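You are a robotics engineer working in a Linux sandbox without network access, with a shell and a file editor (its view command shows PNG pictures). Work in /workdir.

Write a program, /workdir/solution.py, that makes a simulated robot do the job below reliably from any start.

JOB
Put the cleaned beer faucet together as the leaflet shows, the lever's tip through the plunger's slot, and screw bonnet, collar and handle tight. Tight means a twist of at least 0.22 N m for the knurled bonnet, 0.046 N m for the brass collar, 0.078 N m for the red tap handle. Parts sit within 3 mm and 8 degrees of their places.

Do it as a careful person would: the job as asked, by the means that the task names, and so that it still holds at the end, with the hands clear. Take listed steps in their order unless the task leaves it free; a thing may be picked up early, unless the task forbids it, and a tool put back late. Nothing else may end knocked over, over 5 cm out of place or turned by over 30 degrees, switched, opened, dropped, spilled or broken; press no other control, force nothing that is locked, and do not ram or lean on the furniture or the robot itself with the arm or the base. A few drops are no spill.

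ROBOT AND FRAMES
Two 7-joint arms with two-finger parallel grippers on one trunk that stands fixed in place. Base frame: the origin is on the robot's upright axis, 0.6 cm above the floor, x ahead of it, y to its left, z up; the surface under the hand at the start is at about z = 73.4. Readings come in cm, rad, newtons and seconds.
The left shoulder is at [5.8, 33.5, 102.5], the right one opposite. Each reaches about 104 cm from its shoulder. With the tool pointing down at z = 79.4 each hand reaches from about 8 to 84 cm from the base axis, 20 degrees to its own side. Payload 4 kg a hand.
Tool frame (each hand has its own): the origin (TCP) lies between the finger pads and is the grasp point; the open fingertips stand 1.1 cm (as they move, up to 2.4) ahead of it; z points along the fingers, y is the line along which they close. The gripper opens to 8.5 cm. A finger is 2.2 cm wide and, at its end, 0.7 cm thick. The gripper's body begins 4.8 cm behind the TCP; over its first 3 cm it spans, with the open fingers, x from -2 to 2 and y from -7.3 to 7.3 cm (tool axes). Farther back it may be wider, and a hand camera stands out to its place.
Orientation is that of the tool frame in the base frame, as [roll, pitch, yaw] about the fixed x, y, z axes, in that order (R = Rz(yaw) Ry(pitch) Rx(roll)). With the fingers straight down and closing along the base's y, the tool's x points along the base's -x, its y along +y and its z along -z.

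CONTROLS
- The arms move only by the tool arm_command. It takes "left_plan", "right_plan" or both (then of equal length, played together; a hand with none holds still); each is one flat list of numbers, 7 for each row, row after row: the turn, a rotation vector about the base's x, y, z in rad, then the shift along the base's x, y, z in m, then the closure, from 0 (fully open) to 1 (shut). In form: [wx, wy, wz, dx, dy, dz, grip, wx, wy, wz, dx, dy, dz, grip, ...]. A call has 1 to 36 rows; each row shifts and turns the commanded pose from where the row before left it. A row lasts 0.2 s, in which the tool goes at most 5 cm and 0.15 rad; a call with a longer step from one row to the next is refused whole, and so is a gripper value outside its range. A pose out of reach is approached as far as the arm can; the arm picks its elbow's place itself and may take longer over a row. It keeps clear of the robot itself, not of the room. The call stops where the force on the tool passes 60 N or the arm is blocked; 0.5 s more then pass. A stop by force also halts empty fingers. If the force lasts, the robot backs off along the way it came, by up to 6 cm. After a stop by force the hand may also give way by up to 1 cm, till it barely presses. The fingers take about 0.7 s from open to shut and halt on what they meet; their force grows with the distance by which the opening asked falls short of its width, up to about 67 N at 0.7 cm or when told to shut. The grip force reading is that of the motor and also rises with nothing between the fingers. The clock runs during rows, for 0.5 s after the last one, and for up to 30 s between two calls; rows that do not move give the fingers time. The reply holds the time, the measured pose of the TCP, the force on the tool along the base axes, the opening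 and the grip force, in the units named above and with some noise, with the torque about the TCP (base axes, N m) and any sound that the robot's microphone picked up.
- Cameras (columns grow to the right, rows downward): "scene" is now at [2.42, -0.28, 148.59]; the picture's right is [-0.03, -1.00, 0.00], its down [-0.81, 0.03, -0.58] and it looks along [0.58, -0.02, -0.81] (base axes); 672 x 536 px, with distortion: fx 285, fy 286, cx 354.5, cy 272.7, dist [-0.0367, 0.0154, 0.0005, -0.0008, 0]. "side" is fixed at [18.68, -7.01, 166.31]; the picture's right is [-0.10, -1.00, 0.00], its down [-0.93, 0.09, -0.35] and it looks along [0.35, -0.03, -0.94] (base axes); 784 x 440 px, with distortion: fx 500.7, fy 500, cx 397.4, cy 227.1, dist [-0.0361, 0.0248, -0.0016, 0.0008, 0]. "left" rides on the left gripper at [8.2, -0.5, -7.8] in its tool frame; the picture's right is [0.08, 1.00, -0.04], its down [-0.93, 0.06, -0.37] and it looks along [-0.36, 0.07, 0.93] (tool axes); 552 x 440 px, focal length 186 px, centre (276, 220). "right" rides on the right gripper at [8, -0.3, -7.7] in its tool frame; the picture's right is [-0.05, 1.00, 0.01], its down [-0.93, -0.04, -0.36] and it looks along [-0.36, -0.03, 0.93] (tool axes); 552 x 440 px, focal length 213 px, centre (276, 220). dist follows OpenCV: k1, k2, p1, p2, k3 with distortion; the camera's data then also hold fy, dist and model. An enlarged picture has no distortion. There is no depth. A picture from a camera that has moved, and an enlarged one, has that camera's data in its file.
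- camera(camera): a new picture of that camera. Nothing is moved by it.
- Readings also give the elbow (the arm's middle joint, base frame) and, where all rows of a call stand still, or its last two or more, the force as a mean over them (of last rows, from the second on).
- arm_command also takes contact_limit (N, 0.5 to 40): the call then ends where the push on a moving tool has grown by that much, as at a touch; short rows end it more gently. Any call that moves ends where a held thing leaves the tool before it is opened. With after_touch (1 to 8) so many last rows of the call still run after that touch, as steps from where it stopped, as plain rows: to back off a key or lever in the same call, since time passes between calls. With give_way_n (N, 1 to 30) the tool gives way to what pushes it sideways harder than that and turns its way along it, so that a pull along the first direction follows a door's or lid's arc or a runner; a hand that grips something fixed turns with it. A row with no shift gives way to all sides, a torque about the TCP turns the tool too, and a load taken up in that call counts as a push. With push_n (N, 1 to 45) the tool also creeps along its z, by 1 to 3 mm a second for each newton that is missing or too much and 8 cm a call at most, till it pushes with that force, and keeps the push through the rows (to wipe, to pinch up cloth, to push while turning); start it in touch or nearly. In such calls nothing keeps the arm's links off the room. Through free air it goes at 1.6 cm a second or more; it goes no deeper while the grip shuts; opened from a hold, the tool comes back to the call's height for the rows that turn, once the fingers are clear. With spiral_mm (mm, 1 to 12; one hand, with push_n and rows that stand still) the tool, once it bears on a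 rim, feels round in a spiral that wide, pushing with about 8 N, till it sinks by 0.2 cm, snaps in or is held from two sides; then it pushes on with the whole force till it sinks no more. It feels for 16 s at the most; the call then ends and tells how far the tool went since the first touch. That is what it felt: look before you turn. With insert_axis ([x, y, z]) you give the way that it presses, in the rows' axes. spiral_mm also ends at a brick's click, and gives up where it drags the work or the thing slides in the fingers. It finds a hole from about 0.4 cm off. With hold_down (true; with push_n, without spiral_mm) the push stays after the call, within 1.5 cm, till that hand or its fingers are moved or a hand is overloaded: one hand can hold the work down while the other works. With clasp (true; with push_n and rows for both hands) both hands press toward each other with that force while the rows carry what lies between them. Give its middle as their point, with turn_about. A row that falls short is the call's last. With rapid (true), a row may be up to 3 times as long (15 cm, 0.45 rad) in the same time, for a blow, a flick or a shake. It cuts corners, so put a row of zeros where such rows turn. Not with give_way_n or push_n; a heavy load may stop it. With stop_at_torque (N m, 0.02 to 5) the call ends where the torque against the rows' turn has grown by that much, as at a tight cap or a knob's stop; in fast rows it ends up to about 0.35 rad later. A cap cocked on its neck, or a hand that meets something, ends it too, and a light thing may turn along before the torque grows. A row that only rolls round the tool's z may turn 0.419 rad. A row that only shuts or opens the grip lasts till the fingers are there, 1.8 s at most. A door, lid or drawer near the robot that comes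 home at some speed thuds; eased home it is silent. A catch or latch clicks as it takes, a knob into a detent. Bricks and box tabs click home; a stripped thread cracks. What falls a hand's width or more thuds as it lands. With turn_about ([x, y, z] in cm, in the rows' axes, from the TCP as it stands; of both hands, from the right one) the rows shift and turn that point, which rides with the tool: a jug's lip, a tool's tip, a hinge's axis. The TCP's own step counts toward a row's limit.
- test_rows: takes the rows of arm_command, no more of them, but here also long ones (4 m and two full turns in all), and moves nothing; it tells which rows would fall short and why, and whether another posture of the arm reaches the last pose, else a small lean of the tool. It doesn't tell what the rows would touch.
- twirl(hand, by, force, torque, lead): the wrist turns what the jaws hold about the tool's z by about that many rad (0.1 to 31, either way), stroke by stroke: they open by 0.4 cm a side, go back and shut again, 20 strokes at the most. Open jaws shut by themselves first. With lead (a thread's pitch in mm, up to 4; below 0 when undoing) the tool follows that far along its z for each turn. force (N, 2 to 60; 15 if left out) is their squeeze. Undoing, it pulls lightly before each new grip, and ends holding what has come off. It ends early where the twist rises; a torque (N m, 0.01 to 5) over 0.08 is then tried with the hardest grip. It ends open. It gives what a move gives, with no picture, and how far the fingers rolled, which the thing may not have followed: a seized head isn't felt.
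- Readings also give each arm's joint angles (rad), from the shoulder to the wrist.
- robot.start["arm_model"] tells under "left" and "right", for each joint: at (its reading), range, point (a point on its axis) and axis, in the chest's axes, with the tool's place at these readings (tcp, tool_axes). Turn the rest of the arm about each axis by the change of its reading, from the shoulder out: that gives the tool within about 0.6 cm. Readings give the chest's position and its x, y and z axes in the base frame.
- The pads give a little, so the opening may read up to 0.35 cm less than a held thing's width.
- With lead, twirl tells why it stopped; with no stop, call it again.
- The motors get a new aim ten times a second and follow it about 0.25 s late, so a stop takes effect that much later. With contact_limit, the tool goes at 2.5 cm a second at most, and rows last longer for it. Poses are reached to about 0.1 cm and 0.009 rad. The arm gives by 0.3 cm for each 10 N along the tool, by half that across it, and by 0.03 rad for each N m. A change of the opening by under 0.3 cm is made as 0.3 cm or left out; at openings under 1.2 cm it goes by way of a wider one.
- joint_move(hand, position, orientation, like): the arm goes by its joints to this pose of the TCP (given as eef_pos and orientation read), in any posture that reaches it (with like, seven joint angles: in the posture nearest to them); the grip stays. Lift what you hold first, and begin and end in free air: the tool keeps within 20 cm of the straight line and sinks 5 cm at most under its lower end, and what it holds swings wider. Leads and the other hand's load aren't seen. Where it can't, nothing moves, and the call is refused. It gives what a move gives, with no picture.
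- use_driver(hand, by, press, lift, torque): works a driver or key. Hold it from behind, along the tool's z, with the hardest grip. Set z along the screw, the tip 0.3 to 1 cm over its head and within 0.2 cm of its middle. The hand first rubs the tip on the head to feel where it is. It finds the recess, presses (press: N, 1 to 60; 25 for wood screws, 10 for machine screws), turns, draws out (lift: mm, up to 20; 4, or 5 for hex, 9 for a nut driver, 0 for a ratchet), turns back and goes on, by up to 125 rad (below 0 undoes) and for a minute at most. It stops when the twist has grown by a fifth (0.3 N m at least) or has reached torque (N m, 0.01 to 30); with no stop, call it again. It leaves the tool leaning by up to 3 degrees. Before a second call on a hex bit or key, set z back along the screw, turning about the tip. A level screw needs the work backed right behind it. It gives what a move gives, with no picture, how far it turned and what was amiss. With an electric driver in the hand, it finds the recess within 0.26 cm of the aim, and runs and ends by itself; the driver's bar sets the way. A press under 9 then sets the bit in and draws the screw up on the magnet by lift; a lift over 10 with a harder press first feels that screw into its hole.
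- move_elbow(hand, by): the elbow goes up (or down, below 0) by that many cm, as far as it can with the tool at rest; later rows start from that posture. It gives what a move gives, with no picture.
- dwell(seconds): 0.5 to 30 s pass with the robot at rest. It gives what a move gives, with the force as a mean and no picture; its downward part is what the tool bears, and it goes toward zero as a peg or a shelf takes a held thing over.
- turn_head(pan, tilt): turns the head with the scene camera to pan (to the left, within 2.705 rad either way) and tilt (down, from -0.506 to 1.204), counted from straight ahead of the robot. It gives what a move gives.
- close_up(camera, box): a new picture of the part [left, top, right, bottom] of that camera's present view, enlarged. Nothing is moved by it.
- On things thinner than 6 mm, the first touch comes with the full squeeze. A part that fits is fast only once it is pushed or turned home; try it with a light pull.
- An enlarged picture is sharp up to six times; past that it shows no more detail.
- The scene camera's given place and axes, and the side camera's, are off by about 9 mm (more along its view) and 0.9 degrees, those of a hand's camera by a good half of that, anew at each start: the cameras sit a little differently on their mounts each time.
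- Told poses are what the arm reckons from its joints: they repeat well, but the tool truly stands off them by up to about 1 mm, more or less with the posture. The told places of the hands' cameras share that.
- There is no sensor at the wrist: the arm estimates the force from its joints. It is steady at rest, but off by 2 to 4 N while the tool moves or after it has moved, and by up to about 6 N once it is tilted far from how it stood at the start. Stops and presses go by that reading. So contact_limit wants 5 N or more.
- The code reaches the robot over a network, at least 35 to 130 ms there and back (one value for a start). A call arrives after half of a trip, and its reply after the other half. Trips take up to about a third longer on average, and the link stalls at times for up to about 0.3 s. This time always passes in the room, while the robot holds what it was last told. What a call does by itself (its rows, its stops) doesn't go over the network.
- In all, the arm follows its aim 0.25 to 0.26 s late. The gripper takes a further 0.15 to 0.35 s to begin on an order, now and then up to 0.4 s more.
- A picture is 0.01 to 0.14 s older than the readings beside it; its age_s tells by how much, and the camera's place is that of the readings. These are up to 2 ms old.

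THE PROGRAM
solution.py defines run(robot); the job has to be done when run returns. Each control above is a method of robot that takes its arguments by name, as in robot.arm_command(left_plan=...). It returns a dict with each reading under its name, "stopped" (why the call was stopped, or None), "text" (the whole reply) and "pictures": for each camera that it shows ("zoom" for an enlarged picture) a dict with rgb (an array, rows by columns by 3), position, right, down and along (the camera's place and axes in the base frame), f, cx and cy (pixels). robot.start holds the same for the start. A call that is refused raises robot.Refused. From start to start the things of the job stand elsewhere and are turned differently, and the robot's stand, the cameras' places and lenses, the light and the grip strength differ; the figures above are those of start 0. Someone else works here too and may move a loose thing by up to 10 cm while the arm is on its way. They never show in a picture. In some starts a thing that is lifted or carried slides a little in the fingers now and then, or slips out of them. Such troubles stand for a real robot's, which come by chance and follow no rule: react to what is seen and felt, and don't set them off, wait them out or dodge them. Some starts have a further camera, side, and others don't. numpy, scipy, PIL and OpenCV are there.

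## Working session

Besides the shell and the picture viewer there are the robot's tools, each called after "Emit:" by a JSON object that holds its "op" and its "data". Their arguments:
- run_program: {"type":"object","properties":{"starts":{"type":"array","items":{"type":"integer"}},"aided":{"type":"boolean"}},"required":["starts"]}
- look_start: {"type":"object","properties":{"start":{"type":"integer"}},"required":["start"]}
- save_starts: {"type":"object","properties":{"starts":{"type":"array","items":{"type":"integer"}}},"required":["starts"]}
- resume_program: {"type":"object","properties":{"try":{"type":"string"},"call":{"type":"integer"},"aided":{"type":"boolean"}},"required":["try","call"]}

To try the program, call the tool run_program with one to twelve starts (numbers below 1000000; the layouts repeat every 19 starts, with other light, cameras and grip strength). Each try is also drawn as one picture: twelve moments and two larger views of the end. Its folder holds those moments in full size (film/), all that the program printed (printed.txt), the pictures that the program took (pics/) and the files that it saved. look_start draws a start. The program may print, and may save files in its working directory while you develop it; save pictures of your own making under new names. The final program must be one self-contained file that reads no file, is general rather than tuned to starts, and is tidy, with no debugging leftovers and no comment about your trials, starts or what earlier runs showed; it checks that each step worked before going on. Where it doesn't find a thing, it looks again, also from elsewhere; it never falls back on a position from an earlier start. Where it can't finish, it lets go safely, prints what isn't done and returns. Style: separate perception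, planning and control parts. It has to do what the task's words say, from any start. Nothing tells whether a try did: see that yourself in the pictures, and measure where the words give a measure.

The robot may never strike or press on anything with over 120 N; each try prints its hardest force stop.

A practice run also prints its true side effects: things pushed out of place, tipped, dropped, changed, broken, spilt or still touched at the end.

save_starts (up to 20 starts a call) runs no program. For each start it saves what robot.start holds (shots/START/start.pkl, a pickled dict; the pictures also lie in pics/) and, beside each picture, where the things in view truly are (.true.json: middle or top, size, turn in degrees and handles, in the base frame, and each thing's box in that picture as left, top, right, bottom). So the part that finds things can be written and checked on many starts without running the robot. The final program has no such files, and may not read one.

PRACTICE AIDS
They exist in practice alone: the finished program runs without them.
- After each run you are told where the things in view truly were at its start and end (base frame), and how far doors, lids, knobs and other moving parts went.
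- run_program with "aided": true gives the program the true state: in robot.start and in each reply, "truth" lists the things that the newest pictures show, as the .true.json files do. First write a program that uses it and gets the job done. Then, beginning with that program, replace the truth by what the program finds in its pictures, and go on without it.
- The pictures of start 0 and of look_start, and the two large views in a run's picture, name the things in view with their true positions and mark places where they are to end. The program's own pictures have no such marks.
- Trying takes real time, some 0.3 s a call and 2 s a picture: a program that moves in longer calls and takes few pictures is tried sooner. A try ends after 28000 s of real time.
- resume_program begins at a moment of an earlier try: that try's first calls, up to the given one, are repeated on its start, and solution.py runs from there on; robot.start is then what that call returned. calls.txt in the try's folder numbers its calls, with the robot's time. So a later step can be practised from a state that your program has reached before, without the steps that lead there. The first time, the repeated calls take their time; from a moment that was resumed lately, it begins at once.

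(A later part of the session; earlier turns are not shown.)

```bash
cd /workdir; cat src/g_bench.py
```

```text
# ======================================================================================
# Perception: the things on the table
# ======================================================================================

def best_of(bodies):
    return max(filter(None, bodies), key=lambda body: body.support, default=None)


def spot(solids, views, height, scale=1.0, growth=0.0, cell=0.55, turns=yaws(40), reach=(24, 32, 0)):
    """The best placing of a thing that stands at a known height anywhere in the views."""
    found = []
    for view in views:
        middle = view.on_level(view.size / 2, height)
        guesses = [Body(solids, middle, axes, scale) for axes in turns]
        found += search(guesses, [view], cell, reach, Z * np.pi / 20, growth)
    return best_of(found)


def spot_faucet(views, table):
    return best_of(spot(FAUCET, views, table + FAUCET_HEIGHT, scale, 0.04) for scale in (0.95, 1.06))


def size_up(rough, view):
    """The faucet with the size that it seems to have in a close picture from the head."""
    guesses = [Body(FAUCET, rough.position, rough.axes, scale) for scale in np.arange(0.86, 1.17, 0.02)]
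    found = search(guesses, [view], 0.2, (1.6, 1.6, 0), 0.06 * Z, 0.015, count=2)[0]
    return fit(found, [view], (0.3, 0.3, 0), 0.02 * Z, 0.02)


def measure_faucet(rough, views):
    """Place and size of the faucet, from hand pictures taken some way apart."""
    guesses = [rough.moved(growth=more) for more in (-0.05, -0.025, 0, 0.025, 0.05)]
    found = search(guesses, views, 0.25, (4.5, 4.5, 3), 0.05 * Z, 0.012, count=2)[0]
    return fit(found, views, 0.3, 0.02 * Z, 0.02)


def change_map(before, after):
    """How much two pictures of the same view differ at each pixel, against their noise."""
    difference = after.tone - before.tone * np.median(after.tone / before.tone, axis=(0, 1))
    difference = cv2.GaussianBlur(difference, (0, 0), 1.5) - cv2.GaussianBlur(difference, (0, 0), 12)
    energy = cv2.GaussianBlur((difference ** 2).sum(axis=2), (0, 0), 5)
    return energy / np.median(energy)


def changes(earlier, later, height):
    """The places at which two sets of the same views differ, the plainest first."""
    found, places = [], []
    for before, after in zip(earlier, later):
        change = change_map(before, after)
        peaks = (change == ndimage.maximum_filter(change, 21)) & (change > 6)
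        found += zip(change[peaks], after.on_level(np.argwhere(peaks)[:, ::-1], height))
    for _, place in sorted(found, key=lambda peak: -peak[0]):
        if all(length(place - other) > 4 for other in places):
            places.append(place)
    return places


def has_changed(body, earlier, later, screens):
    """Whether the views have changed where the body is; None if they don't show that place."""
    samples = []
    for before, after in zip(earlier, later):
        pixels = after.visible(body, screens)
        if len(pixels) > 4:
            samples += list(after.sample(change_map(before, after), pixels[None])[0])
    return bool(np.median(samples) > 50) if samples else None


def is_over(stand, points):
    """Which of the points lie over a stand's plate."""
    return (abs(stand.local(points)) < stand.solids[0].corners.max(axis=0))[..., :2].all(axis=-1)


def lying(part):
    """The axes of a part that lies on its side, and the height of its foot."""
    profile = part.solids[0].profile
    sides = ConvexHull(np.vstack([profile, profile * [-1, 1]])).equations
    out, up, offset = max(sides[sides[:, 0] > 0.9], key=lambda side: side[1] * part.height / 2 + side[2])
    return turn(Y * np.arctan2(out, -up)), -offset


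def postures(part):
    """The ways in which a part can rest on flat ground: for each, its turns and the foot's height."""
    axes, height = lying(part)
    if part is not PLUNGER:
        yield [np.eye(3)], 0
    if part not in WASHERS:
        yield [spin @ axes for spin in yaws(24)], height
    if part is BONNET:
        yield [UPSIDE_DOWN], part.height


def steep_postures(part):
    """The ways in which a long part can lean with one end on the ground."""
    for tilt in (-0.55, 0.55) if part.long else ():
        body = Body(part.solids, np.zeros(3), turn(Y * tilt) @ ALONG_X)
        yield [spin @ body.axes for spin in yaws(24)], -body.skin[:, 2].min()


class Bench:
    """What is known of the things on the table."""

    FOUND, PLAIN, SURE, CERTAIN = 0.37, 0.48, 0.55, 0.68  # shares of an outline that have to lie on edges
    ODD, USUAL = 0.88, 1.2  # how much that share counts for a part that leans, and for one in its holder
    BLUR = 0.15             # how far off a depth that is judged from one picture may be

    def __init__(self, faucet):
        self.faucet, self.as_measured, self.scale = faucet, faucet, faucet.scale
        self.table = faucet.at(-Z * FAUCET_HEIGHT)[2]
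        self.stands = {}     # the board, the plunger's rest and the leaflet
        self.parts = {}      # where each part was last, unless it is in a hand
        self.fitted = set()  # the parts that were seen in their seats

    def goal(self, part, along, spin=np.eye(3)):
        """A part on its way into the faucet."""
        axes = self.faucet.axes @ part.axes @ spin
        return Body(part.solids, self.faucet.position + axes[:, 2] * along * self.scale, axes, self.scale)

    def along(self, part, body):
        return self.goal(part, 0).local(body.position)[2]

    def engages(self, part, body):
        """Whether the part, placed so, is in the faucet or on its stem."""
        foot = self.goal(part, 0).local(body.position)
        return length(foot[:2]) < 0.7 and part.seat - 1.2 < foot[2] < part.mouth - 0.1

    def bodies(self, but=None):
        return [self.faucet, *(body for key, body in {**self.stands, **self.parts}.items() if key != but)]

    def ceiling(self):
        """A height that clears the faucet and all its parts."""
        return max(body.skin[:, 2].max() for body in self.bodies(but="leaflet")) + 1.5

    def ground(self, points):
        """The height of the table, or of the plate that lies on it, at each of the points."""
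        heights = np.full(np.shape(points)[:-1], self.table)
        for stand in filter(None, (self.faucet, self.stands.get("rest"), self.stands.get("board"))):
            heights = np.where(is_over(stand, points), stand.at(stand.solids[0].corners)[:, 2].max(), heights)
        return heights

    # ---- stands

    def find_stands(self, views, wide_view):
        board = spot(LOADED_BOARD, views, self.table, self.scale, cell=0.7)
        rest = spot(LOADED_REST, views, self.table, self.scale, cell=0.4)
        if rest.support < self.SURE:
            rest = best_of([rest, spot(REST, views, self.table, self.scale, cell=0.4)])
        facing = [axes for axes in yaws(40) if axes[0, 1] > 0.7]
        leaflet = spot(LEAFLET, [wide_view], self.table, 1.0, 0.04, 1.6, facing, (36, 48, 0))
        for name, solids, body in (("board", BOARD, board), ("rest", REST, rest), ("leaflet", LEAFLET, leaflet)):
            show(name, body)  # DEV
            if body.support > self.FOUND:
                self.stands[name] = Body(solids, body.position, body.axes, body.scale)

    def follow_stand(self, name, view):
        """Fit a stand anew, with what lies on it; tells whether it is still about where it was."""
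        last = self.stands[name]
        stand = search([last], [view], 0.25, (1.5, 1.5, 0), 0.05 * Z, count=1, screens=self.bodies(but=name))[0]
        show(name, stand)  # DEV
        if stand.support > self.FOUND:
            self.stands[name] = stand
            for part, body in self.parts.items():
                if is_over(last, body.middle):
                    self.parts[part] = body.seen_from(last).riding(stand)
        return stand.support > self.FOUND

    def follow_faucet(self, views):
        """Fit the faucet anew, so that the errors of this arm's posture drop out."""
        faucet = fit(self.as_measured, views, (0.2, 0.2, 0.06), 0.01 * Z, screens=self.bodies()[1:], spreads=WIDE)
        show("faucet", faucet)  # DEV
        if faucet.support > self.FOUND:
            for part in self.fitted:
                self.parts[part] = self.parts[part].seen_from(self.faucet).riding(faucet)
            self.faucet = faucet

    # ---- loose parts

    def _likeliest(self, part, candidates, view):
        """The candidate that best has both the part's outline and its colour, if any does."""
        others = self.bodies(but=part)
        for body in candidates:
            colours = view.colours(body, others)
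            likeness = np.mean(part.looks(*colours.T)) if len(colours) else 0
            body.detail = body.support, likeness, np.median(colours, axis=0) if len(colours) else 0  # DEV
            body.support *= min(1, likeness / 0.4)
        for body in sorted(candidates, key=lambda body: -body.support)[:2]: show(part.name, body)  # DEV
        return best_of(body for body in candidates if body.support > self.FOUND)

    def _around(self, part, guess, view, reach):
        upright = abs(guess.axis[2]) > 0.9
        return search([guess], [view], 0.16, (reach, reach, 0), Z * (0 if upright else 0.25), count=3,
                      screens=self.bodies(but=part))

    def _resting(self, part, turns, height, view, near, reach):
        """The best placings on the ground of a part in one posture."""
        foot = level(near) + Z * (self.ground(near) + height * self.scale)
        guesses = [Body(part.solids, foot - level(axes @ part.solids[0].middle) * self.scale, axes, self.scale)
                   for axes in turns]
        return search(guesses, [view], 0.2, (reach, reach, 0), Z * (len(turns) > 1) * np.pi / 12,
                      count=6, screens=self.bodies(but=part), ground=self.ground)

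    def _grounded(self, body, view):
        """The body moved along the line of sight until it just touches the ground."""
        sight = unit(body.middle - view.eye)
        skins = body.skin + np.arange(-2, 2, 0.04)[:, None, None] * sight
        clear = (skins[..., 2] > self.ground(skins) - 0.02).all(axis=1)
        return body.moved(skins[clear.argmin() - 1, 0] - body.skin[0])

    def _propped(self, part, seen, view):
        """Placings of a part that is seen about there, if it leans on something."""
        guesses = [self._grounded(seen.swung(seen.axes @ lean, seen.middle), view)
                   for lean in grid(0.13, (0.52, 0.52, 0))]
        found, screens = [], self.bodies(but=part)
        for guess in best_distinct(slide(guesses, [view], 0.12, (0.8, 0.8, 0), None), 3):
            guess = fit(guess, [view], (0.2, 0.2, 0), 0.08, screens=screens)
            found.append(fit(self._grounded(guess, view), [view], (0.2, 0.2, 0), 0.03, screens=screens))
        return found

    def _has_room(self, part, body):
        return all(other.contains(body.skin + 0.1 * Z).mean() < 0.03 for other in self.bodies(but=part))

    def track(self, part, view, reach):
        """The part, if it is within `reach` of where it was and rests in much the same way."""
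        found, others = self._around(part, self.parts[part], view, reach), self.bodies(but=part)
        leaning = [fit(found[0], [view], 0.3, 0.1 * (X + Y), screens=others, spreads=WIDE)]
        if not self.engages(part, self.parts[part]):
            if found[0].support < self.SURE:
                leaning += [body for body in self._propped(part, found[0], view) if self._has_room(part, body)]
            weigh_anew(found + leaning, view, others)
        for body in leaning:
            body.support *= self.ODD
        return self._likeliest(part, found + leaning, view)

    def find(self, part, view, near, reach):
        """The part, if it rests in any way within `reach` of the given point."""
        at_home, loose, steep = [], [], []
        stand, others = self.stands.get(part.stand), self.bodies(but=part)
        for holder in part.holders if stand else ():
            for spin in yaws(2 if part is PLUNGER else 1):
                guess = Body(part.solids, stand.at(spin @ holder), stand.axes @ spin @ part.axes, self.scale)
                if view.shows(view.project(guess.middle)):
                    at_home += self._around(part, guess, view, 0.4)
        for posture in postures(part):
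            loose += self._resting(part, *posture, view, near, reach)
        if best_of(at_home + loose).support < self.SURE:
            steep = [self._resting(part, *posture, view, near, reach)[0] for posture in steep_postures(part)]
        propped = [best_of(self._propped(part, body, view)) for body in best_distinct(loose, 4) + steep]
        found = [body for body in loose + propped if self._has_room(part, body)]
        taken = [body.middle for other, body in self.parts.items() if other is not part]
        found = [body for body in found + at_home if all(length(body.middle - middle) > 1 for middle in taken)]
        weigh_anew(found, view, others)
        for body in at_home + propped:
            body.support *= self.USUAL if body in at_home else self.ODD
        return self._likeliest(part, found, view)

    def find_parts(self, stand, view, reach):
        """Find the parts that belong on a stand: the tall ones and the plain ones first."""
        for least in (self.CERTAIN, self.FOUND):
            for part in (HANDLE, BONNET, LEVER, BLUE_WASHER, BLACK_WASHER, COLLAR, PLUNGER):
                if part.stand == stand and part not in self.parts:
                    found = self.find(part, view, self.stands[stand].position, reach)
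                    if found and found.support > least:
                        self.parts[part] = found

    def follow_parts(self, wanted, view):
        """Check on a part and its neighbours, any of which may have been moved."""
        near = self.parts[wanted].middle
        stands_stay = all([self.follow_stand(name, view) for name, stand in self.stands.items()
                           if stand.solids is not LEAFLET and length(level(stand.position - near)) < stand.extent])
        for part, last in self.parts.items():
            if part not in self.fitted and length(level(last.middle - near)) < 7:
                found = self.track(part, view, 1.2)
                if stands_stay and (not found or found.support < self.SURE):
                    found = best_of([found, self.find(part, view, last.middle, 11)])
                if not found and part is wanted:
                    raise Setback(f"the {part.name} isn't where it was")
                self.parts[part] = found or last

    def pinpoint(self, part, view):
        """Place the part from a close picture."""
        found = self.track(part, view, 0.8)
        if not found:
            raise Setback(f"the {part.name} isn't where it was")
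        if part is PLUNGER and not self.engages(part, found):
            found = slot_turned(found, view, 0.25)
        self.parts[part] = found

    # ---- parts on the faucet

    def stem_top(self, views):
        """The top of the lever, which may lean in the neck."""
        upright = Body(STEM, self.faucet.at(Z * BALL_MIDDLE), self.faucet.axes, self.scale)
        screens = self.bodies(but=LEVER)
        leaning = [upright.moved(spin=spin) for spin in grid(0.04, (0.2, 0.2, 0))]
        likeliest = max(leaning, key=lambda stem: sum(match(stem, np.zeros((1, 3)), view, 0.1) for view in views))
        stem, other = (fit(guess, views, 0.015, 0.03, screens=screens) for guess in (upright, likeliest))
        show("stem", stem); show("stem", other)  # DEV
        return (other if other.support > stem.support + 0.1 else stem).at(Z * (STEM_TOP - BALL_MIDDLE))

    def _leaning_levers(self, spin, view):
        """Placings of a lever that stands askew in the neck."""
        guesses = [self.goal(LEVER, LEVER.seat + 0.7, spin).swung(lean, self.faucet.at(Z * NECK_TOP))
                   for lean in grid(0.07, (0.35, 0.35, 0))]
        return [fit(guess, [view], (0.08, 0.08, 0.2), 0.05 * (X + Y), screens=self.bodies(but=LEVER))
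                for guess in best_distinct(slide(guesses, [view], 0.1, (0.1, 0.1, 0.7), None), 3)]

    def review(self, part, view, felt_home):
        """Look for the part on the faucet; gives how far along its way in it sits, or None.

        A part that no hand has felt to go home has to be seen more plainly, and if it is keyed,
        it doesn't count as fitted.
        """
        self.follow_faucet([view])
        last, screens = self.parts[part], self.bodies(but=part)
        spin = turn(Z * heading(last.seen_from(self.goal(part, 0)).axes[:, 0]))
        alongs = np.arange((part.tight or part.seat) - 0.2, part.mouth, 0.05)
        origin = self.goal(part, part.seat, spin)
        scores = match(origin, np.outer(alongs - part.seat, origin.axis) * self.scale, view, 0.08)
        peaks = np.argsort(np.where(scores == ndimage.maximum_filter(scores, 7), -scores, 1))[:3]
        guesses = [self.goal(part, along, spin) for along in (*alongs[peaks], part.seat, part.tight or part.seat)]
        if part in WASHERS:  # they have play round the stem
            guesses += slide([origin], [view], 0.05, (0.25, 0.25, 0), None)
        found = [fit(guess, [view], 0.04, 0.02, screens=screens) for guess in guesses]
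        if part is LEVER and not felt_home:
            found += self._leaning_levers(spin, view)
            weigh_anew(found, view, screens)
        body = self._likeliest(part, found, view)
        self.fitted.discard(part)
        if not body or (body.support < self.PLAIN and not felt_home):
            return None
        self.parts[part], along = body, self.along(part, body)
        note("along", part.name, along)  # DEV
        if along < part.seat + part.leeway + self.BLUR and (felt_home or not part.keyed):
            self.fitted.add(part)
        return along


def in_hand(part, held, view):
    """How the part lies in the fingers now; it may have slid or swung between the pads."""
    def merit(body):
        """The support, less what it takes to believe in such a slide: down is likelier than across."""
        shift = (body.at(grip) - pivot) @ axes.T
        return body.support - 0.2 * length(shift[:2]) - 0.06 * abs(shift[2]) - 0.15 * angle_of(body, held) ** 0.5

    axes, view, grip = view.hand.axes, view.from_tool(), Z * part.hold
    pivot, taper = held.at(grip), 0.06 * (part is HANDLE)
    swung = [held.swung(np.cross(Y, held.axis) * askew, pivot).swung(Y * angle, pivot)
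             for angle in np.linspace(-1.4, 1.4, 29) for askew in np.unique(np.linspace(-taper, taper, 7))]
    cocked = [held.swung(spin, pivot) for spin in grid(0.1, (0.2, 0.2, 0) if part in WASHERS else (0, 0, 0))]
    guesses = [held, *slide([held], [view], 0.04, (0.25, 0, 0.25), None),
               *best_distinct(slide(cocked, [view], 0.05, (0.25, 0, 1.5), None, peaks=2), 2),
               *search(swung, [view], 0.1, (1.2, 0, 1.8), 0.1 * Y, count=2)]
    found = [fit(body, [view], (0.06, 0.04, 0.06), (0.01, 0.02, 0.01), spreads=WIDE) for body in guesses]
    show("held was", held); show("held same", found[0]); show("held other", max(found, key=merit))  # DEV
    return max(found, key=merit)


def slot_turned(plunger, view, least):
    """The plunger, rolled to where its slot breaks the shank's even sheen, if that is over `least`."""
    def tones(start, end):
        points = [[(SHANK_RADIUS * np.cos(angle), SHANK_RADIUS * np.sin(angle), z) for angle in angles]
                  for z in np.linspace(start, end, 12)]
        return view.sample(view.tone, view.project(plunger.at(points)))

    angles = heading(plunger.local(view.eye)) + np.linspace(-1.25, 1.25, 72)
    within = tones(SLOT_START + 0.1, SLOT_END - 0.1)
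    beside = tones(SLOT_START - 0.4, SLOT_START - 0.1), tones(SLOT_END + 0.1, SLOT_END + 0.4)
    oddness = np.minimum(*(np.linalg.norm(within - side.mean(axis=0), axis=2) for side in beside))
    oddness = np.log(oddness.mean(axis=0) + 4 * view.grain)
    rolls = np.radians(np.arange(-90, 90, 2))
    gaps = abs(SHANK_RADIUS * np.sin(angles - rolls[:, None])) < SLOT_WIDTH / 2
    likeness = unit(gaps - gaps.mean(axis=1, keepdims=True)) @ unit(oddness - oddness.mean())
    roll = rolls[likeness.argmax()]
    note("roll", np.degrees(roll), likeness.max())  # DEV
    return plunger.moved(spin=plunger.axis * roll) if abs(roll) > least and likeness.max() > 0.45 else plunger
```

```bash
cd /workdir; cat src/h_plan.py
```

```text
# ======================================================================================
# Planning
# ======================================================================================

UPPER_ARM, FOREARM, WRIST_TO_TCP, REACH = 42.1, 31.4, 30.95, 72.3
SPARE = 1.0  # how much wider than a part the jaws open
LIFT = 4.2   # how far the hand rises to be clear of a part


def carrier(held, body):
    """The pose of the hand that brings a held body to the given place."""
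    axes = body.axes @ held.axes.T
    return pose(body.position - axes @ held.position, axes)


def wrist(arm, hand):
    return hand.position - WRIST_TO_TCP * hand.axis - arm.shoulder


def reaches(arm, hand):
    return length(wrist(arm, hand)) < REACH + 0.3


def within_reach(arm, hand):
    """The pose, leaned outward as far as the arm needs to get there."""
    for _ in range(60):
        if reaches(arm, hand):
            break
        hand = hand.moved(spin=0.015 * unit(np.cross(hand.axis, hand.position - arm.shoulder)))
    return hand


def backed_off(hand, by=LIFT):
    """The pose raised in the plane of the pads, so that they slide past what lies between them."""
    closing = hand.axes[:, 1]
    return pose(hand.position + by * unit(Z - closing * closing[2]), hand.axes)


def strain(arm, hand):
    """How awkward a pose is for the arm; infinite if its joints can't do it."""
    way, lean = wrist(arm, hand), np.arccos(np.clip(-hand.axis[2], -1, 1))
    span, at_chest = length(way), way[0] < 19 and way[1] * arm.sign < -16
    if not 32 < span < REACH or lean > 1.3 or at_chest:
        return np.inf
    way = way / span
    dip = np.arccos((span ** 2 + FOREARM ** 2 - UPPER_ARM ** 2) / (2 * span * FOREARM))
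    forearm = (way * np.cos(dip) - unit(Z - way * way[2]) * np.sin(dip)) @ hand.axes
    bend, roll = np.arccos(forearm[2]), arm.sign * heading(-forearm) % (2 * np.pi)
    elbow_ahead = (span * way - FOREARM * hand.axes @ forearm) @ unit(level(way))
    margin = min(bend - 0.42, 1.98 - bend, roll - 0.35, 5.25 - roll, (elbow_ahead - 3) / 30, (REACH - span) / 6)
    if margin < 0:
        return np.inf
    return (2 * lean + 12 * max(lean - 0.7, 0) ** 2 + 0.04 * (roll - 2) ** 2
            + 0.08 * max(span - 69, 0) + 12 * max(0.1 - margin, 0))


class Surroundings:
    """The things that a hand has to keep clear of."""

    def __init__(self, bench, but=None):
        self.bench, self.bodies = bench, bench.bodies(but)
        skins = [skin for body in self.bodies for skin in body.skins]
        self.points = np.vstack(skins)
        self.firsts = np.cumsum([0] + [len(skin) for skin in skins[:-1]])

    def crowding(self, hand, opening, finger_room=0.9):
        """How cramped a pose is; infinite if the hand would touch something."""
        solids = gripper(round(opening, 1))
        fingers, bulk = pads(round(opening, 1)) + solids[2:4], solids[4:] + [HAND_CAMERA]
        if min(hand.at(solid.corners)[:, 2].min() for solid in bulk) < self.bench.table + 0.8:
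            return np.inf
        points = hand.local(self.points)
        gaps = np.ones(len(points))
        for group, margin in ((fingers, finger_room), (bulk, 3.0)):
            for solid in group:
                near = ((points - solid.middle) ** 2).sum(axis=1) < (solid.radius + margin) ** 2
                gaps[near] = np.minimum(gaps[near], solid.gaps(points[near]) / margin)
        gaps = np.minimum.reduceat(gaps, self.firsts)
        return np.inf if gaps.min() < 0.04 else float(np.sum((1 - gaps) ** 2))

    def blocks(self, hand, width):
        """Whether something is in the way of a hand that comes down to the pose and closes to the width."""
        way = [backed_off(hand, LIFT / 2), *(backed_off(hand).moved(Z * rise) for rise in range(0, 12, 2))]
        return self.crowding(hand, width) == np.inf or any(self.crowding(hand, width + SPARE) == np.inf for hand in way)

    def blindness(self, hand, point):
        """A cost for a pose from above which the hand's camera can't see the point."""
        eye = hand.at(HAND_CAMERA.corners.max(axis=0) * [0.85, 0, 1]) + 3 * Z
        return 0.7 * any(body.hides(point[None], eye)[0] for body in self.bodies)


@dataclass
class Grasp:
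    hand: Body    # the tool's pose
    hold: float   # where along the part the pads close
    width: float  # between the pads, once they have closed
    low: bool     # whether the ground keeps the fingers from going as deep as they should
    cost: float


@lru_cache(maxsize=64)
def fingertips(*openings):
    return np.vstack([pad.corners for opening in openings for pad in pads(round(opening, 1))])


def thickness(held):
    """How far apart the pads are when they hold a body so."""
    x, y, z = held.skin.T
    return min(2 * abs(y[(abs(x) < 1.05) & (z < 2.4)]).max(initial=0), 8.0)


def held_lengthwise(held):
    return abs(held.axis[2]) > 0.88


def hand_at(part, body, hold, axes, width):
    """The pose in which the pads close on a point of the part's axis."""
    return pose(body.at(Z * hold) + axes[:, 2] * (part.depth * body.scale - fingertip_reach(width)), axes)


def proper_holds(part, body):
    """The holds with which a part is best put on: place along it, the tool's axes, width."""
    if part is PLUNGER:
        spins, pitches = yaws(90), np.arange(-110, -69, 10)
    elif abs(body.axis[2]) > 0.9:
        spins, pitches = yaws(24), np.arange(-24, 25, 4)
    else:
        spins, pitches = [turn(Z * heading(body.axes[2])) @ spin for spin in yaws(2)], np.arange(-55, 56, 5)
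    for pitch in turn(np.outer(np.radians(pitches), Y)):
        for spin in spins:
            yield part.hold, body.axes @ spin @ pitch @ DOWN, part.width * body.scale


def makeshift_holds(part, body):
    """Other holds, with which a part can at least be lifted out of an awkward place."""
    solid, bearing = part.solids[0], heading(body.axis)
    if abs(body.axis[2]) > 0.9:
        holds = [(part.hold, yaw) for yaw in np.arange(24) * np.pi / 12]
    else:
        holds = [(hold, bearing + flip) for hold in np.arange(solid.bottom + 0.5, part.height) for flip in (0, np.pi)]
        holds += [(part.height / 2, bearing + side * np.pi / 2) for side in (-1, 1)]
    for hold, yaw in holds:
        for pitch in np.radians(np.arange(-54, 55, 9)):
            axes = pointing_down(yaw) @ turn(Y * pitch)
            yield hold, axes, thickness(body.seen_from(hand_at(part, body, hold, axes, part.width)))


def grasps(part, body, holds, bench):
    """The holds as grasps, with the fingertips raised off the ground and shifted where that helps."""
    for hold, axes, width in holds(part, body):
        if axes[2, 2] > -0.55 or width + SPARE > 8.5:
            continue
        target, tips = body.at(Z * hold), fingertips(round(width, 1), round(width + SPARE, 1))
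        height = target[2] - bench.ground(target)
        for shift in (0, -0.4, 0.4, -0.8, 0.8) if height < 0.8 or holds is makeshift_holds else (0,):
            hand = pose(hand_at(part, body, hold, axes, width).position + shift * unit(level(axes[:, 0])), axes)
            rise = max((bench.ground(hand.at(tips)) + 0.12 - hand.at(tips)[:, 2]).max(), 0)
            hand.position[2] += rise
            cover = -pads(0)[1].gaps(hand.local(target) * [1, 0, 1] + 0.32 * Y)
            if cover > min(0.1, height - 0.17) and (rise < 0.15 or abs(axes[2, 1]) < 0.04):
                cost = 0.4 * abs(shift) + 0.05 * abs(hold - part.height / 2) - 2 * (cover - 0.33)
                yield Grasp(hand, hold, width, rise > 0, cost)


def following(grasp, planned, body):
    """The grasp's pose, shifted and turned about the vertical to where the part now is."""
    before, after = planned.at(Z * grasp.hold), body.at(Z * grasp.hold)
    yaw = wrapped(heading(body.axis) - heading(planned.axis)) * (abs(body.axis[2]) < 0.7)
    return grasp.hand.swung(Z * yaw, before).moved(after - before)


def release_point(part, held):
    """How far in a part is carried; one with fingertips beyond its foot slides the last bit."""
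    return part.seat + max(0.08 - held.local(fingertips(part.width))[:, 2].min(), 0)


def seats(part, held, bench):
    """The places on the faucet that a held part can be put in."""
    if part is PLUNGER:  # only with its nose toward the hand's camera
        spins = [spin @ turn(Z * roll) for spin in yaws(2) for roll in (0, -0.16, 0.16) if held.axis[0] < 0]
    else:
        spins = yaws(24)
    return [bench.goal(part, release_point(part, held), spin) for spin in spins]


def free_spot(bench, part):
    """The point of the table before the faucet that is farthest from all other things."""
    points = bench.faucet.at(-Z * FAUCET_HEIGHT) - 5 * X + grid(2, (4, 16, 0))
    gaps = [np.linalg.norm(level(points - body.middle), axis=1) - body.extent
            for body in bench.bodies(but=part) if body.solids is not LEAFLET]
    return points[np.min(gaps, axis=0).argmax()]


def standing_room(part, held, bench):
    """Places on the table where a part can stand."""
    foot = free_spot(bench, part)
    return [Body(part.solids, foot, spin, bench.scale) for spin in yaws(24) if not part.keyed]


def room_on_rest(part, held, bench):
    """The ways in which the plunger can lie on its rest, pointing much as it will in the faucet."""
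    rest = bench.stands.get(part.stand)
    places = [Body(part.solids, rest.at(way @ NOSE_ON_REST), rest.axes @ way @ part.axes @ spin, bench.scale)
              for way in yaws(2) for spin in yaws(24) if part is PLUNGER and rest]
    return [place for place in places if place.axis @ bench.faucet.axes[:, 0] > 0]


def lying_room(part, held, bench):
    """Places on the table where a part can be laid, so that a hand gets at either end."""
    axes, height = lying(part)
    middle = free_spot(bench, part) + Z * height * bench.scale
    across = [bench.faucet.axes @ spin @ axes for spin in yaws(1 if part is PLUNGER else 2) if part not in WASHERS]
    places = [Body(part.solids, middle - level(axes[:, 2]) * part.height / 2, axes @ spin, bench.scale)
              for axes in across for spin in yaws(48)]
    return [place for place in places if abs(carrier(held, place).axes[2, 1]) < 0.1]


def upside_down_room(part, held, bench):
    """Places on the table for a bonnet that can't be turned over where it lies."""
    foot = free_spot(bench, part) + Z * part.height * bench.scale
    return [Body(part.solids, foot, spin @ UPSIDE_DOWN, bench.scale) for spin in yaws(24) if part is BONNET]


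ON_FAUCET, ON_TABLE = (seats,), (standing_room, room_on_rest, lying_room, upside_down_room)


def skew(part, held, place, bench):
    """How far the plunger's slot, or the lever's blade, is turned from the way it has to go."""
    if part is PLUNGER:
        return abs(wrapped(heading(place.axes[2]), np.pi))
    if part is LEVER and held_lengthwise(held):
        return abs(wrapped(heading(place.seen_from(bench.faucet).axes[:, 0]), np.pi))
    return 0.0


def best_place(arm, part, held, places, surroundings, bound=np.inf):
    """The cost and the place at which a held part is best let go of, if under the bound."""
    options = []
    for place in places:
        hand, askew = carrier(held, place), 4 * skew(part, held, place, surroundings.bench)
        cost = strain(arm, hand)
        if cost + askew < bound:
            back = place.axis * (part.mouth + part.stand_off - part.seat) * place.scale
            options.append((askew + max(cost, strain(arm, pose(hand.position + back, hand.axes))), place, hand))
    best = bound, None
    for cost, place, hand in sorted(options, key=lambda option: option[0]):
        if cost >= best[0]:
            break
        cost += surroundings.crowding(hand.moved(0.5 * place.axis), thickness(held) + SPARE) / 4
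        if cost < best[0]:
            best = cost, place
    return best


def plan_placing(arm, part, held, bench, kinds):
    """The best place for a held part, of the first kind that the arm can get to; or None."""
    surroundings = Surroundings(bench, but=part)
    places = (best_place(arm, part, held, kind(part, held, bench), surroundings)[1] for kind in kinds)
    return next(filter(None, places), None)


def staleness(hand, failed):
    """A cost for a grasp from the same side as failed ones, and more if it is at the same place too."""
    alike = [other for other in failed if hand.axes[:, 0] @ other.axes[:, 0] > 0.8]
    return 0.4 * len(alike) + sum(length(hand.position - other.position) < 1.2 for other in alike) ** 2


def plan_pick(arms, part, bench, failed):
    """The arm and the grasp that best take a part to the faucet, or else to a handier place."""
    body, surroundings = bench.parts[part], Surroundings(bench, but=part)

    @lru_cache
    def options(holds):
        found = [(grasp.cost + staleness(grasp.hand, failed)
                  + max(strain(arm, grasp.hand), strain(arm, backed_off(grasp.hand))), arm, grasp)
                 for grasp in grasps(part, body, holds, bench) for arm in arms]
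        return sorted(found, key=lambda option: option[0])

    @lru_cache(maxsize=None)
    def hindrance(hand, width):
        cost = surroundings.crowding(hand, width + SPARE)
        if cost == np.inf or surroundings.blocks(hand, width):
            return np.inf
        return cost + surroundings.blindness(hand, body.at(Z * part.hold))

    def makes_a_change(place):
        return part.keyed or length(place.middle - body.middle) > 3 or place.axis @ body.axis < 0.95

    best = np.inf, None, None
    for detour, holds, kind in ((0, proper_holds, seats), (5, makeshift_holds, seats),
                                *((8 + 2 * rank, makeshift_holds, kind) for rank, kind in enumerate(ON_TABLE))):
        for cost, arm, grasp in options(holds) if detour < best[0] else ():
            if cost + detour >= best[0]:
                break
            cost += detour + hindrance(grasp.hand, grasp.width)
            if cost < best[0]:
                held = body.seen_from(grasp.hand)
                places = [place for place in kind(part, held, bench) if kind is seats or makes_a_change(place)]
                more, place = best_place(arm, part, held, places, surroundings, best[0] - cost)
                if place:
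                    best = cost + more, arm, grasp
                    names = kind.__name__, holds.__name__  # DEV
    if not best[1]:
        raise Setback(f"there is no way to take the {part.name}")
    note("plan", part.name, names[0], best[0], best[1].side, best[1]._split(best[2].hand, 2.7), names[1], best[2].width)  # DEV
    return best[1:]


def twirling_pose(part, bench, along, spin):
    body = bench.goal(part, along, spin)
    return hand_at(part, body, part.hold, body.axes @ DOWN, part.width * bench.scale)


def plan_twirl(arms, part, bench):
    """The arm, and its turn about the stem, with which a part is best screwed down."""
    def cost(option):
        arm, spin = option
        hand = twirling_pose(part, bench, part.seat + 1, spin)
        return strain(arm, hand) + 0.005 * length(hand.position - arm.position)

    best = min(((arm, spin) for arm in arms for spin in yaws(24)), key=cost)
    if cost(best) == np.inf:
        raise Setback(f"no hand reaches the {part.name} from above")
    return best


def plan_look(arms, point, bench):
    """The arm and the pose with which a hand hovers over a point; None if there is no room."""
    arm = min(arms, key=lambda arm: length(point - arm.shoulder))
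    hand = overhead(arm, pose(point, pointing_down(1.6 * arm.sign)), bench.ceiling())
    return (arm, hand) if Surroundings(bench).crowding(hand, 4.0) < 1 else None


def overhead(arm, hand, ceiling):
    """The pose raised until the hand clears the ceiling."""
    points = np.vstack([solid.corners for solid in (*gripper(round(arm.opening, 1)), HAND_CAMERA)])
    return within_reach(arm, hand.moved(Z * max(ceiling - hand.at(points)[:, 2].min(), 0)))


def low_way(way, height, load, arm, bench):
    """A level way, raised early enough for hand and load to pass all things and to end at the height."""
    surroundings = Surroundings(bench)
    things = KDTree(surroundings.points)
    rises, rise = [], 0.0
    for hand in way:
        while rise < 30 and (things.query(load.riding(hand).skin + Z * rise)[0].min() < 2
                             or surroundings.crowding(hand.moved(Z * rise), arm.width, 2.0) > 0):
            rise += 0.5
        rises.append(rise)
    rises.append(max(rise, height - way[-1].position[2]))
    return [within_reach(arm, hand.moved(Z * rise)) for hand, *both in zip(way, rises, rises[1:])
            for rise in sorted(set(both))]
```

```bash
cd /workdir; cat src/a_head.py src/c_kit.py
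```

```text
"""Assemble the beer faucet: plunger, lever, two washers, bonnet, collar, handle.

Lengths are in cm and angles in rad, in the robot's base frame unless said otherwise.
"""
import copy
from dataclasses import dataclass, replace
from functools import cached_property, lru_cache

import cv2
import numpy as np
from scipy import ndimage
from scipy.spatial import ConvexHull, KDTree
from scipy.spatial.transform import Rotation

X, Y, Z = np.eye(3)
DOWN = np.diag([-1.0, 1.0, -1.0])


class Setback(Exception):
    """A step did not work out; it may be tried again."""


def unit(v):
    v = np.asarray(v, float)
    return v / np.maximum(np.linalg.norm(v, axis=-1, keepdims=True), 1e-12)


def turn(vector):
    return Rotation.from_rotvec(vector).as_matrix()


def turn_vector(matrix):
    return Rotation.from_matrix(matrix).as_rotvec()


def turn_between(a, b):
    """The least turn that takes direction a into direction b."""
    return turn(unit(np.cross(a, b)) * angle_between(a, b))


def angle_between(a, b):
    return float(np.arctan2(np.linalg.norm(np.cross(a, b)), np.dot(a, b)))


def heading(v):
    return float(np.arctan2(v[1], v[0]))


def wrapped(angle, period=2 * np.pi):
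    return (angle + period / 2) % period - period / 2


def level(v):
    return np.asarray(v, float) * [1, 1, 0]


def length(v):
    return float(np.linalg.norm(v))


def pointing_down(yaw):
    return turn(Z * yaw) @ DOWN


def yaws(count):
    return [turn(Z * yaw) for yaw in np.arange(count) * 2 * np.pi / count]


# The kit as drawn; each kit is some percent larger or smaller, which is measured.
# A part has its origin at the foot, the end that goes on first, and z along its axis.
# The faucet has its origin where bore and neck cross, and x along the bore to the rear.

ALONG_X, UPSIDE_DOWN = turn(Y * np.pi / 2), turn(Y * np.pi)
FAUCET_HEIGHT, PLATE_TOP, NECK_TOP, REAR_FACE = 7.79, -7.15, 2.21, 3.09
BALL_MIDDLE, STEM_TOP = 1.84, 5.87
BOARD_TOP, SOCKET_FLOOR, PEG_SHOULDER = 0.8, 1.0, 1.8
SOCKET, HANDLE_PEG = (5.43, 2.78, BOARD_TOP), (-5.43, 2.78, BOARD_TOP)
WASHER_PEGS = (5.43, -2.78, BOARD_TOP), (0, -2.78, BOARD_TOP)
NOSE_ON_REST = (-2.19, 0, 2.46)
SHANK_RADIUS, SLOT_WIDTH, SLOT_START, SLOT_END = 0.592, 0.58, 1.13, 2.05
BLADE_PLAY = 0.19  # how far the lever can turn either way in the slot


def ring(inner, outer, height):
    return [Turned([(inner, 0), (outer, 0), (outer, height), (inner, height)])]


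def stud(radius, height, origin):
    return Turned([(0, 0), (radius, 0), (radius, height), (0, height)], origin)


def looks_black(red, green, blue):
    return (np.maximum(red, blue) < 1.45 * np.minimum(red, blue)) & (green < 0.8)


def looks_blue(red, green, blue):
    return blue > 1.3 * red


def looks_red(red, green, blue):
    return red > 1.7 * green


def looks_brass(red, green, blue):
    return (green > 1.2 * blue) & (red < 1.7 * green)


def looks_steel(red, green, blue):
    return np.maximum(red, blue) < 1.8 * np.minimum(red, blue)


@dataclass(frozen=True, eq=False)
class Part:
    name: str
    solids: list
    looks: callable         # tells which colours can be this part's
    width: float            # between the pads
    hold: float             # from the foot to the point that the pads close on
    depth: float            # how far the fingertips reach past that point
    seat: float             # where, on its way into the faucet, the foot comes to rest
    mouth: float = STEM_TOP  # where the foot first meets the faucet
    leeway: float = 0.25    # how far short of its seat it may stay
    tight: float = None     # where the foot is once screwed down
    torque: float = 0.0     # N m that count as tight
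    firm: float = 0.0       # N m that it is given; the bonnet has to bear what is put on the others
    keyed: bool = False     # fits only two ways round its axis
    squeeze: float = 0.5    # how far the jaws are told to close past its width
    stand_off: float = 2.2  # how far before the faucet it waits while the hand looks
    stand: str = "board"    # where it is left to dry
    holders: tuple = ()     # the places for its foot on that stand

    @property
    def height(self):
        return self.solids[0].profile[:, 1].max()

    @property
    def long(self):
        return self.height > 2 * self.width

    @property
    def axes(self):
        """How it is turned against the faucet, and against its holder."""
        return ALONG_X if self is PLUNGER else np.eye(3)


PLUNGER = Part("valve plunger", [
    Turned([(0, 0), (0.415, 0), (0.592, 0.16), (0.592, 2.792), (0.393, 2.839), (0.393, 3.693),
            (0.592, 3.775), (0.592, 4.395), (0.407, 4.6), (0.842, 4.6), (0.941, 4.707),
            (0.941, 5.319), (0.69, 5.319), (0.69, 6.07), (0.51, 6.3), (0, 6.3)])],
    looks_brass, width=1.88, hold=5.9, depth=1.0, seat=-1.62, mouth=REAR_FACE, keyed=True,
    squeeze=0.8, stand_off=1.0, stand="rest", holders=(NOSE_ON_REST,))
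LEVER = Part("ball lever", [
    Turned([(0, 1.73), (0.626, 1.73), (0.684, 1.86), (0.704, 1.94), (0.704, 2.75), (0.684, 2.83),
            (0.626, 2.94), (0.442, 2.94), (0.442, 4.2), (0.412, 4.21), (0.439, 4.35), (0.439, 6.12),
            (0.41, 6.26), (0.349, 6.38), (0, 6.38)]),
    block((-0.37, 0.37), (-0.2, 0.2), (0, 1.8), drawn=False)],
    looks_steel, width=0.88, hold=5.2, depth=1.4, seat=-0.51, mouth=NECK_TOP, keyed=True,
    holders=((*SOCKET[:2], SOCKET_FLOOR),))
ON_PEGS = tuple((x, y, PEG_SHOULDER) for x, y, _ in WASHER_PEGS)
BLACK_WASHER = Part("black ball washer", ring(0.58, 0.941, 0.5), looks_black,
                    width=1.88, hold=0.25, depth=0.7, seat=2.39, leeway=0.4, holders=ON_PEGS)
BLUE_WASHER = Part("blue friction washer", ring(0.58, 0.941, 0.3), looks_blue,
                   width=1.88, hold=0.15, depth=0.65, seat=2.89, leeway=0.4, holders=ON_PEGS)
BONNET = Part("knurled bonnet", [
    Turned([(1.15, 0), (1.487, 0), (1.487, 1.91), (1.196, 2.245), (0.605, 2.245), (0.555, 2.175),
            (0.555, 1.9), (1.15, 1.9)])],
    looks_steel, width=2.96, hold=1.25, depth=0.9, seat=1.7, leeway=0.35, tight=1.35, torque=0.22, firm=0.9)
COLLAR = Part("brass collar", [
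    Turned([(0.552, 0), (0.944, 0), (0.944, 1), (0.552, 1), (0.485, 0.92), (0.485, 0.08)])],
    looks_brass, width=1.88, hold=0.6, depth=0.42, seat=4.52, leeway=0.35, tight=3.87, torque=0.046, firm=0.18)
HANDLE = Part("red tap handle", [
    Turned([(0, 0), (0.882, 0), (0.882, 1.218), (0.823, 1.218), (1.237, 6.9), (1.217, 7.3),
            (1.12, 7.57), (0.96, 7.785), (0.74, 7.94), (0.45, 8.03), (0, 8.05)])],
    looks_red, width=2.46, hold=6.9, depth=1.9, seat=5.5, leeway=0.27, tight=4.87, torque=0.078, firm=0.25)
PARTS = PLUNGER, LEVER, BLACK_WASHER, BLUE_WASHER, BONNET, COLLAR, HANDLE
WASHERS = BLACK_WASHER, BLUE_WASHER

FAUCET = [
    block((-5.42, 5.42), (-3.41, 3.41), (-FAUCET_HEIGHT, PLATE_TOP)),
    block((1.01, 1.97), (-0.91, 0.91), (PLATE_TOP, -1)),
    *(stud(0.31, 0.22, (x, y, PLATE_TOP)) for x in (-4.55, 4.55) for y in (-2.565, 2.565)),
    Turned([(0, -2.965), (0.7, -2.965), (1.103, -2.47), (1.103, 1.113), (1.342, 1.113),
            (1.342, 1.911), (1.103, 1.911), (1.103, 1.99), (1.303, 2.1), (1.303, REAR_FACE),
            (0.8, REAR_FACE), (0.66, 2.94), (0.66, -2), (0, -2)], axes=ALONG_X),
    Turned([(0.735, 0.9), (1.05, 0.9), (1.05, 2.15), (1.02, NECK_TOP), (0.827, NECK_TOP),
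            (0.735, 2.11)]),
    Turned([(0, 0), (0.6, 0), (0.82, 3.4), (0, 3.4)], (-3.55, 0, -3.9), turn(0.36 * Y), drawn=False)]
STEM = [Turned(LEVER.solids[0].profile, Z * (LEVER.seat - BALL_MIDDLE))]
BOARD = [block((-8.39, 8.39), (-5.44, 5.44), (0, BOARD_TOP)),
         Turned([(0.7, 0), (0.985, 0), (0.985, 2.0), (0.7, 2.0)], SOCKET),
         stud(0.37, 1.0, HANDLE_PEG),
         *(Turned([(0, 0), (0.65, 0), (0.65, 1), (0.37, 1), (0.37, 1.7), (0, 1.7)], peg)
           for peg in WASHER_PEGS)]
LOADED_BOARD = BOARD + [stud(0.941, 0.4, (x, y, PEG_SHOULDER)) for x, y, _ in WASHER_PEGS]
REST = [block((-3.18, 3.18), (-2.17, 2.17), (0, 0.62)),
        *(block((x - 0.25, x + 0.25), (-1.08, 1.08), (0.62, 2.33)) for x in (-1.59, 1.83))]
LOADED_REST = REST + [Turned(PLUNGER.solids[0].profile, NOSE_ON_REST, ALONG_X)]
LEAFLET = [Hull([(x, y + back, z) for x in (-21.3, 21.3) for y, z in ((0, 0), (13.6, 26.8))
                 for back in (0, 0.3)])]


def fingertip_reach(opening):
    """How far the fingertips stand ahead of the TCP; the fingers swing on links."""
    return 2.4 - 5.715 + np.sqrt(5.715 ** 2 - ((opening - 1.182) / 2) ** 2)


@lru_cache(maxsize=64)
def pads(opening):
    """The two finger pads, in the tool's frame."""
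    corner = np.linspace(0, np.pi / 2, 7)
    rim = [(1.1, -3.742), *zip(0.604 + 0.496 * np.cos(corner), 0.496 * (np.sin(corner) - 1))]
    return [Hull([(sx * x, sy * (opening / 2 + y), fingertip_reach(opening) + z)
                  for x, z in rim for sx in (-1, 1) for y in (-0.005, 0.653)]) for sy in (-1, 1)]


@lru_cache(maxsize=64)
def gripper(opening):
    """The hand as coarse solids in the tool's frame; the first four are the fingers."""
    inner, tip = opening / 2, fingertip_reach(opening)
    sections = ((1.1, [(inner, tip), (inner + 0.66, tip), (inner, tip - 3.8), (inner + 0.66, tip - 3.8)]),
                (0.8, [(inner + 0.5, tip - 0.55), (inner + 1.0, tip - 0.55), (inner + 1.4, tip - 1.3),
                       (inner + 0.5, tip - 4), (inner + 1.45, tip - 4)]),
                (1.4, [(inner + 0.2, tip - 3.8), (inner + 1.5, tip - 3.3), (inner + 3.1, tip - 4.6),
                       (6.2 + 0.13 * opening, -6.2), (6.2 + 0.13 * opening, -9), (1, -9)]),
                (2.0, [(inner + 0.2, tip - 3.9), (inner + 1.4, tip - 3.9), (0.7, -8), (2.2, -8)]))
    links = [Hull([(x, side * y, z) for y, z in section for x in (-half, half)])
             for half, section in sections for side in (-1, 1)]
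    return links + [block((-3.1, 3.1), (-4.3, 4.3), (-14, -6.3)), block((-4.6, 4.6), (-4.6, 4.6), (-36, -14))]


HAND_CAMERA = block((3, 9.6), (-1.8, 1.8), (-11, -6.8))
```

```bash
cd /workdir; cat dev/lg.sh dev/sb.sh dev/around.sh dev/e17.py; dev/sb.sh 044_start137 | cut -c1-200 | tail -40
```

```text
#!/bin/bash
# lg.sh RUN from to [keep-part-regex] [width]
f=/workdir/runs/$1/log.txt
if [[ $2 =~ ^[0-9]+$ ]]; then sed -n "$2,$3p" $f; else sed -n "/$2/,/$3/p" $f; fi | grep -v "  view \| n2 d\[[-0. 1-9]*\] *p" | awk -v k="${4:-.}" '!/FIT/ || $0~k' | sed -E 's/; the commanded pose.*//; s/J\[[^]]*\]//; s/ +/ /g; s/\[ /[/g; s/ \]/]/g; s/\{.contact_limit.: ([0-9]+)\}/cl\1/; s/\] s[0-9.]+ sup/] sup/; s/valve //; s/ball lever/lever/; s/(ball|friction) washer//; s/knurled //; s/brass //; s/red tap //; s/the force on the tool changed.*/CONTACT/; s/ x \[[^]]*\]//; s/(\.[0-9][0-9])[0-9]+/\1/g; s/(sup[0-9.]+ [0-9.]+ [0-9.]+) \[[^]]*\]/\1/' | cut -c1-${5:-170}
#!/bin/bash
# sb.sh RUN : setbacks with line numbers
grep -n "^Setback" /workdir/runs/$1/log.txt | sed -E 's/Setback with the [a-z]* //; s/stopped in row [0-9]+ \([a-z ]*\): //' | cut -c1-46 | tr '\n' ';'; echo
#!/bin/bash
# around.sh RUN k before after regex [width]: log round the k-th setback
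n=$(grep -n "^Setback" /workdir/runs/$1/log.txt | sed -n "$2p" | cut -d: -f1); echo "== $1 line $n"
/workdir/dev/lg.sh $1 $((n-$3)) $((n+$4)) "$5" 260 | sed -E 's/lean\[[-0. ]*\] //; s/ g0\.[0-9]//; s/^ \[[0-9.]+\]//; s/.insert_axis.: \[[^]]*\]//' | uniq | cut -c1-${6:-150}
# Recovery test (practice only): each part is once let go somewhere along its carry.
import random
_run=run; _carry=Assembly.carry; _fit=Assembly.fit; DROPPED=[]; NOW=[None]; SUM=[]
def print(*a):
    _print(*a,file=_LOG,flush=True); s=' '.join(map(str,a))
    if s.startswith('Setback'):
        s=s.split(': ',1)[1]
        for k,v in (('left the tool','LOST'),('force on the tool','CONTACT'),('where it was','moved'),('test release','T')):
            if k in s: s=v
        SUM[-1]+=' /'+s[:34]
    elif 'end of test' not in s: SUM.append(s[:700 if 'Not done' not in s else 40])
def carry(self, hand):
    part,arm=NOW[0],self.arm
    if DROPPED.count(part)<WHICH.get(part,0) and TAG[0].startswith('insert') and length(level(arm.position-hand.position))+abs(arm.position[2]-hand.position[2])>6:
        DROPPED.append(part); rng=random.Random(int(self.bench.table*1000)+len(DROPPED)+SEED); tag('drop '+part.name)
        way=low_way(arm.way_to(pose(level(hand.position) + Z * arm.position[2], hand.axes)),hand.position[2], self.held, arm, self.bench)
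        way=arm.way_to(*way,step=1.6); k=rng.randrange(1,min(len(way),rng.choice((7,10,99)))); g=1-arm.opening/8.5
        if k>25: arm.go(*way[1:k-20],step=1.7); way=way[k-21:]; k=21
        rows=[np.r_[turn_vector(b.axes@a.axes.T),(b.position-a.position)/100] for a,b in zip(way,way[1:])]
        plan=[float(v) for i,row in enumerate((rows+[np.zeros(6)]*5)[:k+4]) for v in (*row, g if i<k else max(g-0.22,0))]
        arm._call(arm.robot.arm_command,**{arm.side+'_plan':plan}); arm.aim=arm.pose; arm.play(rest=5)
        raise Setback('test release')
    _carry(self,hand)
def fit_(self,part):
    if PARTS.index(part)>max(map(PARTS.index,WHICH)): raise Setback('end of test')
    NOW[0]=part; SUM.append(part.name.split()[0 if part in WASHERS else -1]+':')
    try: _fit(self,part)
    except Setback:
        SUM[-1]+=' FAILED'
        if part not in (PLUNGER,*WASHERS): raise
        self.free_hand(part)
Assembly.carry=carry; Assembly.fit=fit_; WHICH={PLUNGER:2,LEVER:1}; SEED=30; Assembly.TRIES=9
def run(robot):
    try: truth_in(robot.start); _run(robot)
    except Exception: print(traceback.format_exc()[-700:])
    finally: dump(); _print('\n'.join(SUM))
88:plunger: test release.;170:plunger: it doesn't keep still.;342:plunger: it can't be put on as it is held.;345:plunger: the held thing left the tool; the;424:plunger: it can't be put on as it is hel
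```

```bash
cd /workdir; dev/sb.sh 044_start137; dev/sb.sh 044_start130
```

```text
88:plunger: test release.;170:plunger: it doesn't keep still.;342:plunger: it can't be put on as it is held.;345:plunger: the held thing left the tool; the;424:plunger: it can't be put on as it is held.;457:plunger: test release.;586:lever: test release.;764:lever: the held thing left the tool; the c;982:lever: it isn't seen to sit right.;1147:lever: the ball lever isn't where it was.;1314:lever: there is no way to take the ball l;1457:lever: there is no way to take the ball l;1603:lever: the ball lever isn't where it was.;1747:lever: there is no way to take the ball l;1888:lever: there is no way to take the ball l;
83:plunger: test release.;155:plunger: test release.;237:plunger: it can't be put on as it is held.;317:lever: test release.;523:lever: it has to be taken anew from above.;588:lever: the ball lever isn't where it was.;737:lever: the ball lever isn't where it was.;743:lever: the right hand fell short of its go;749:lever: the right hand fell short of its go;755:lever: the right hand fell short of its go;761:lever: the right hand fell short of its go;767:lever: the right hand fell short of its go;
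```

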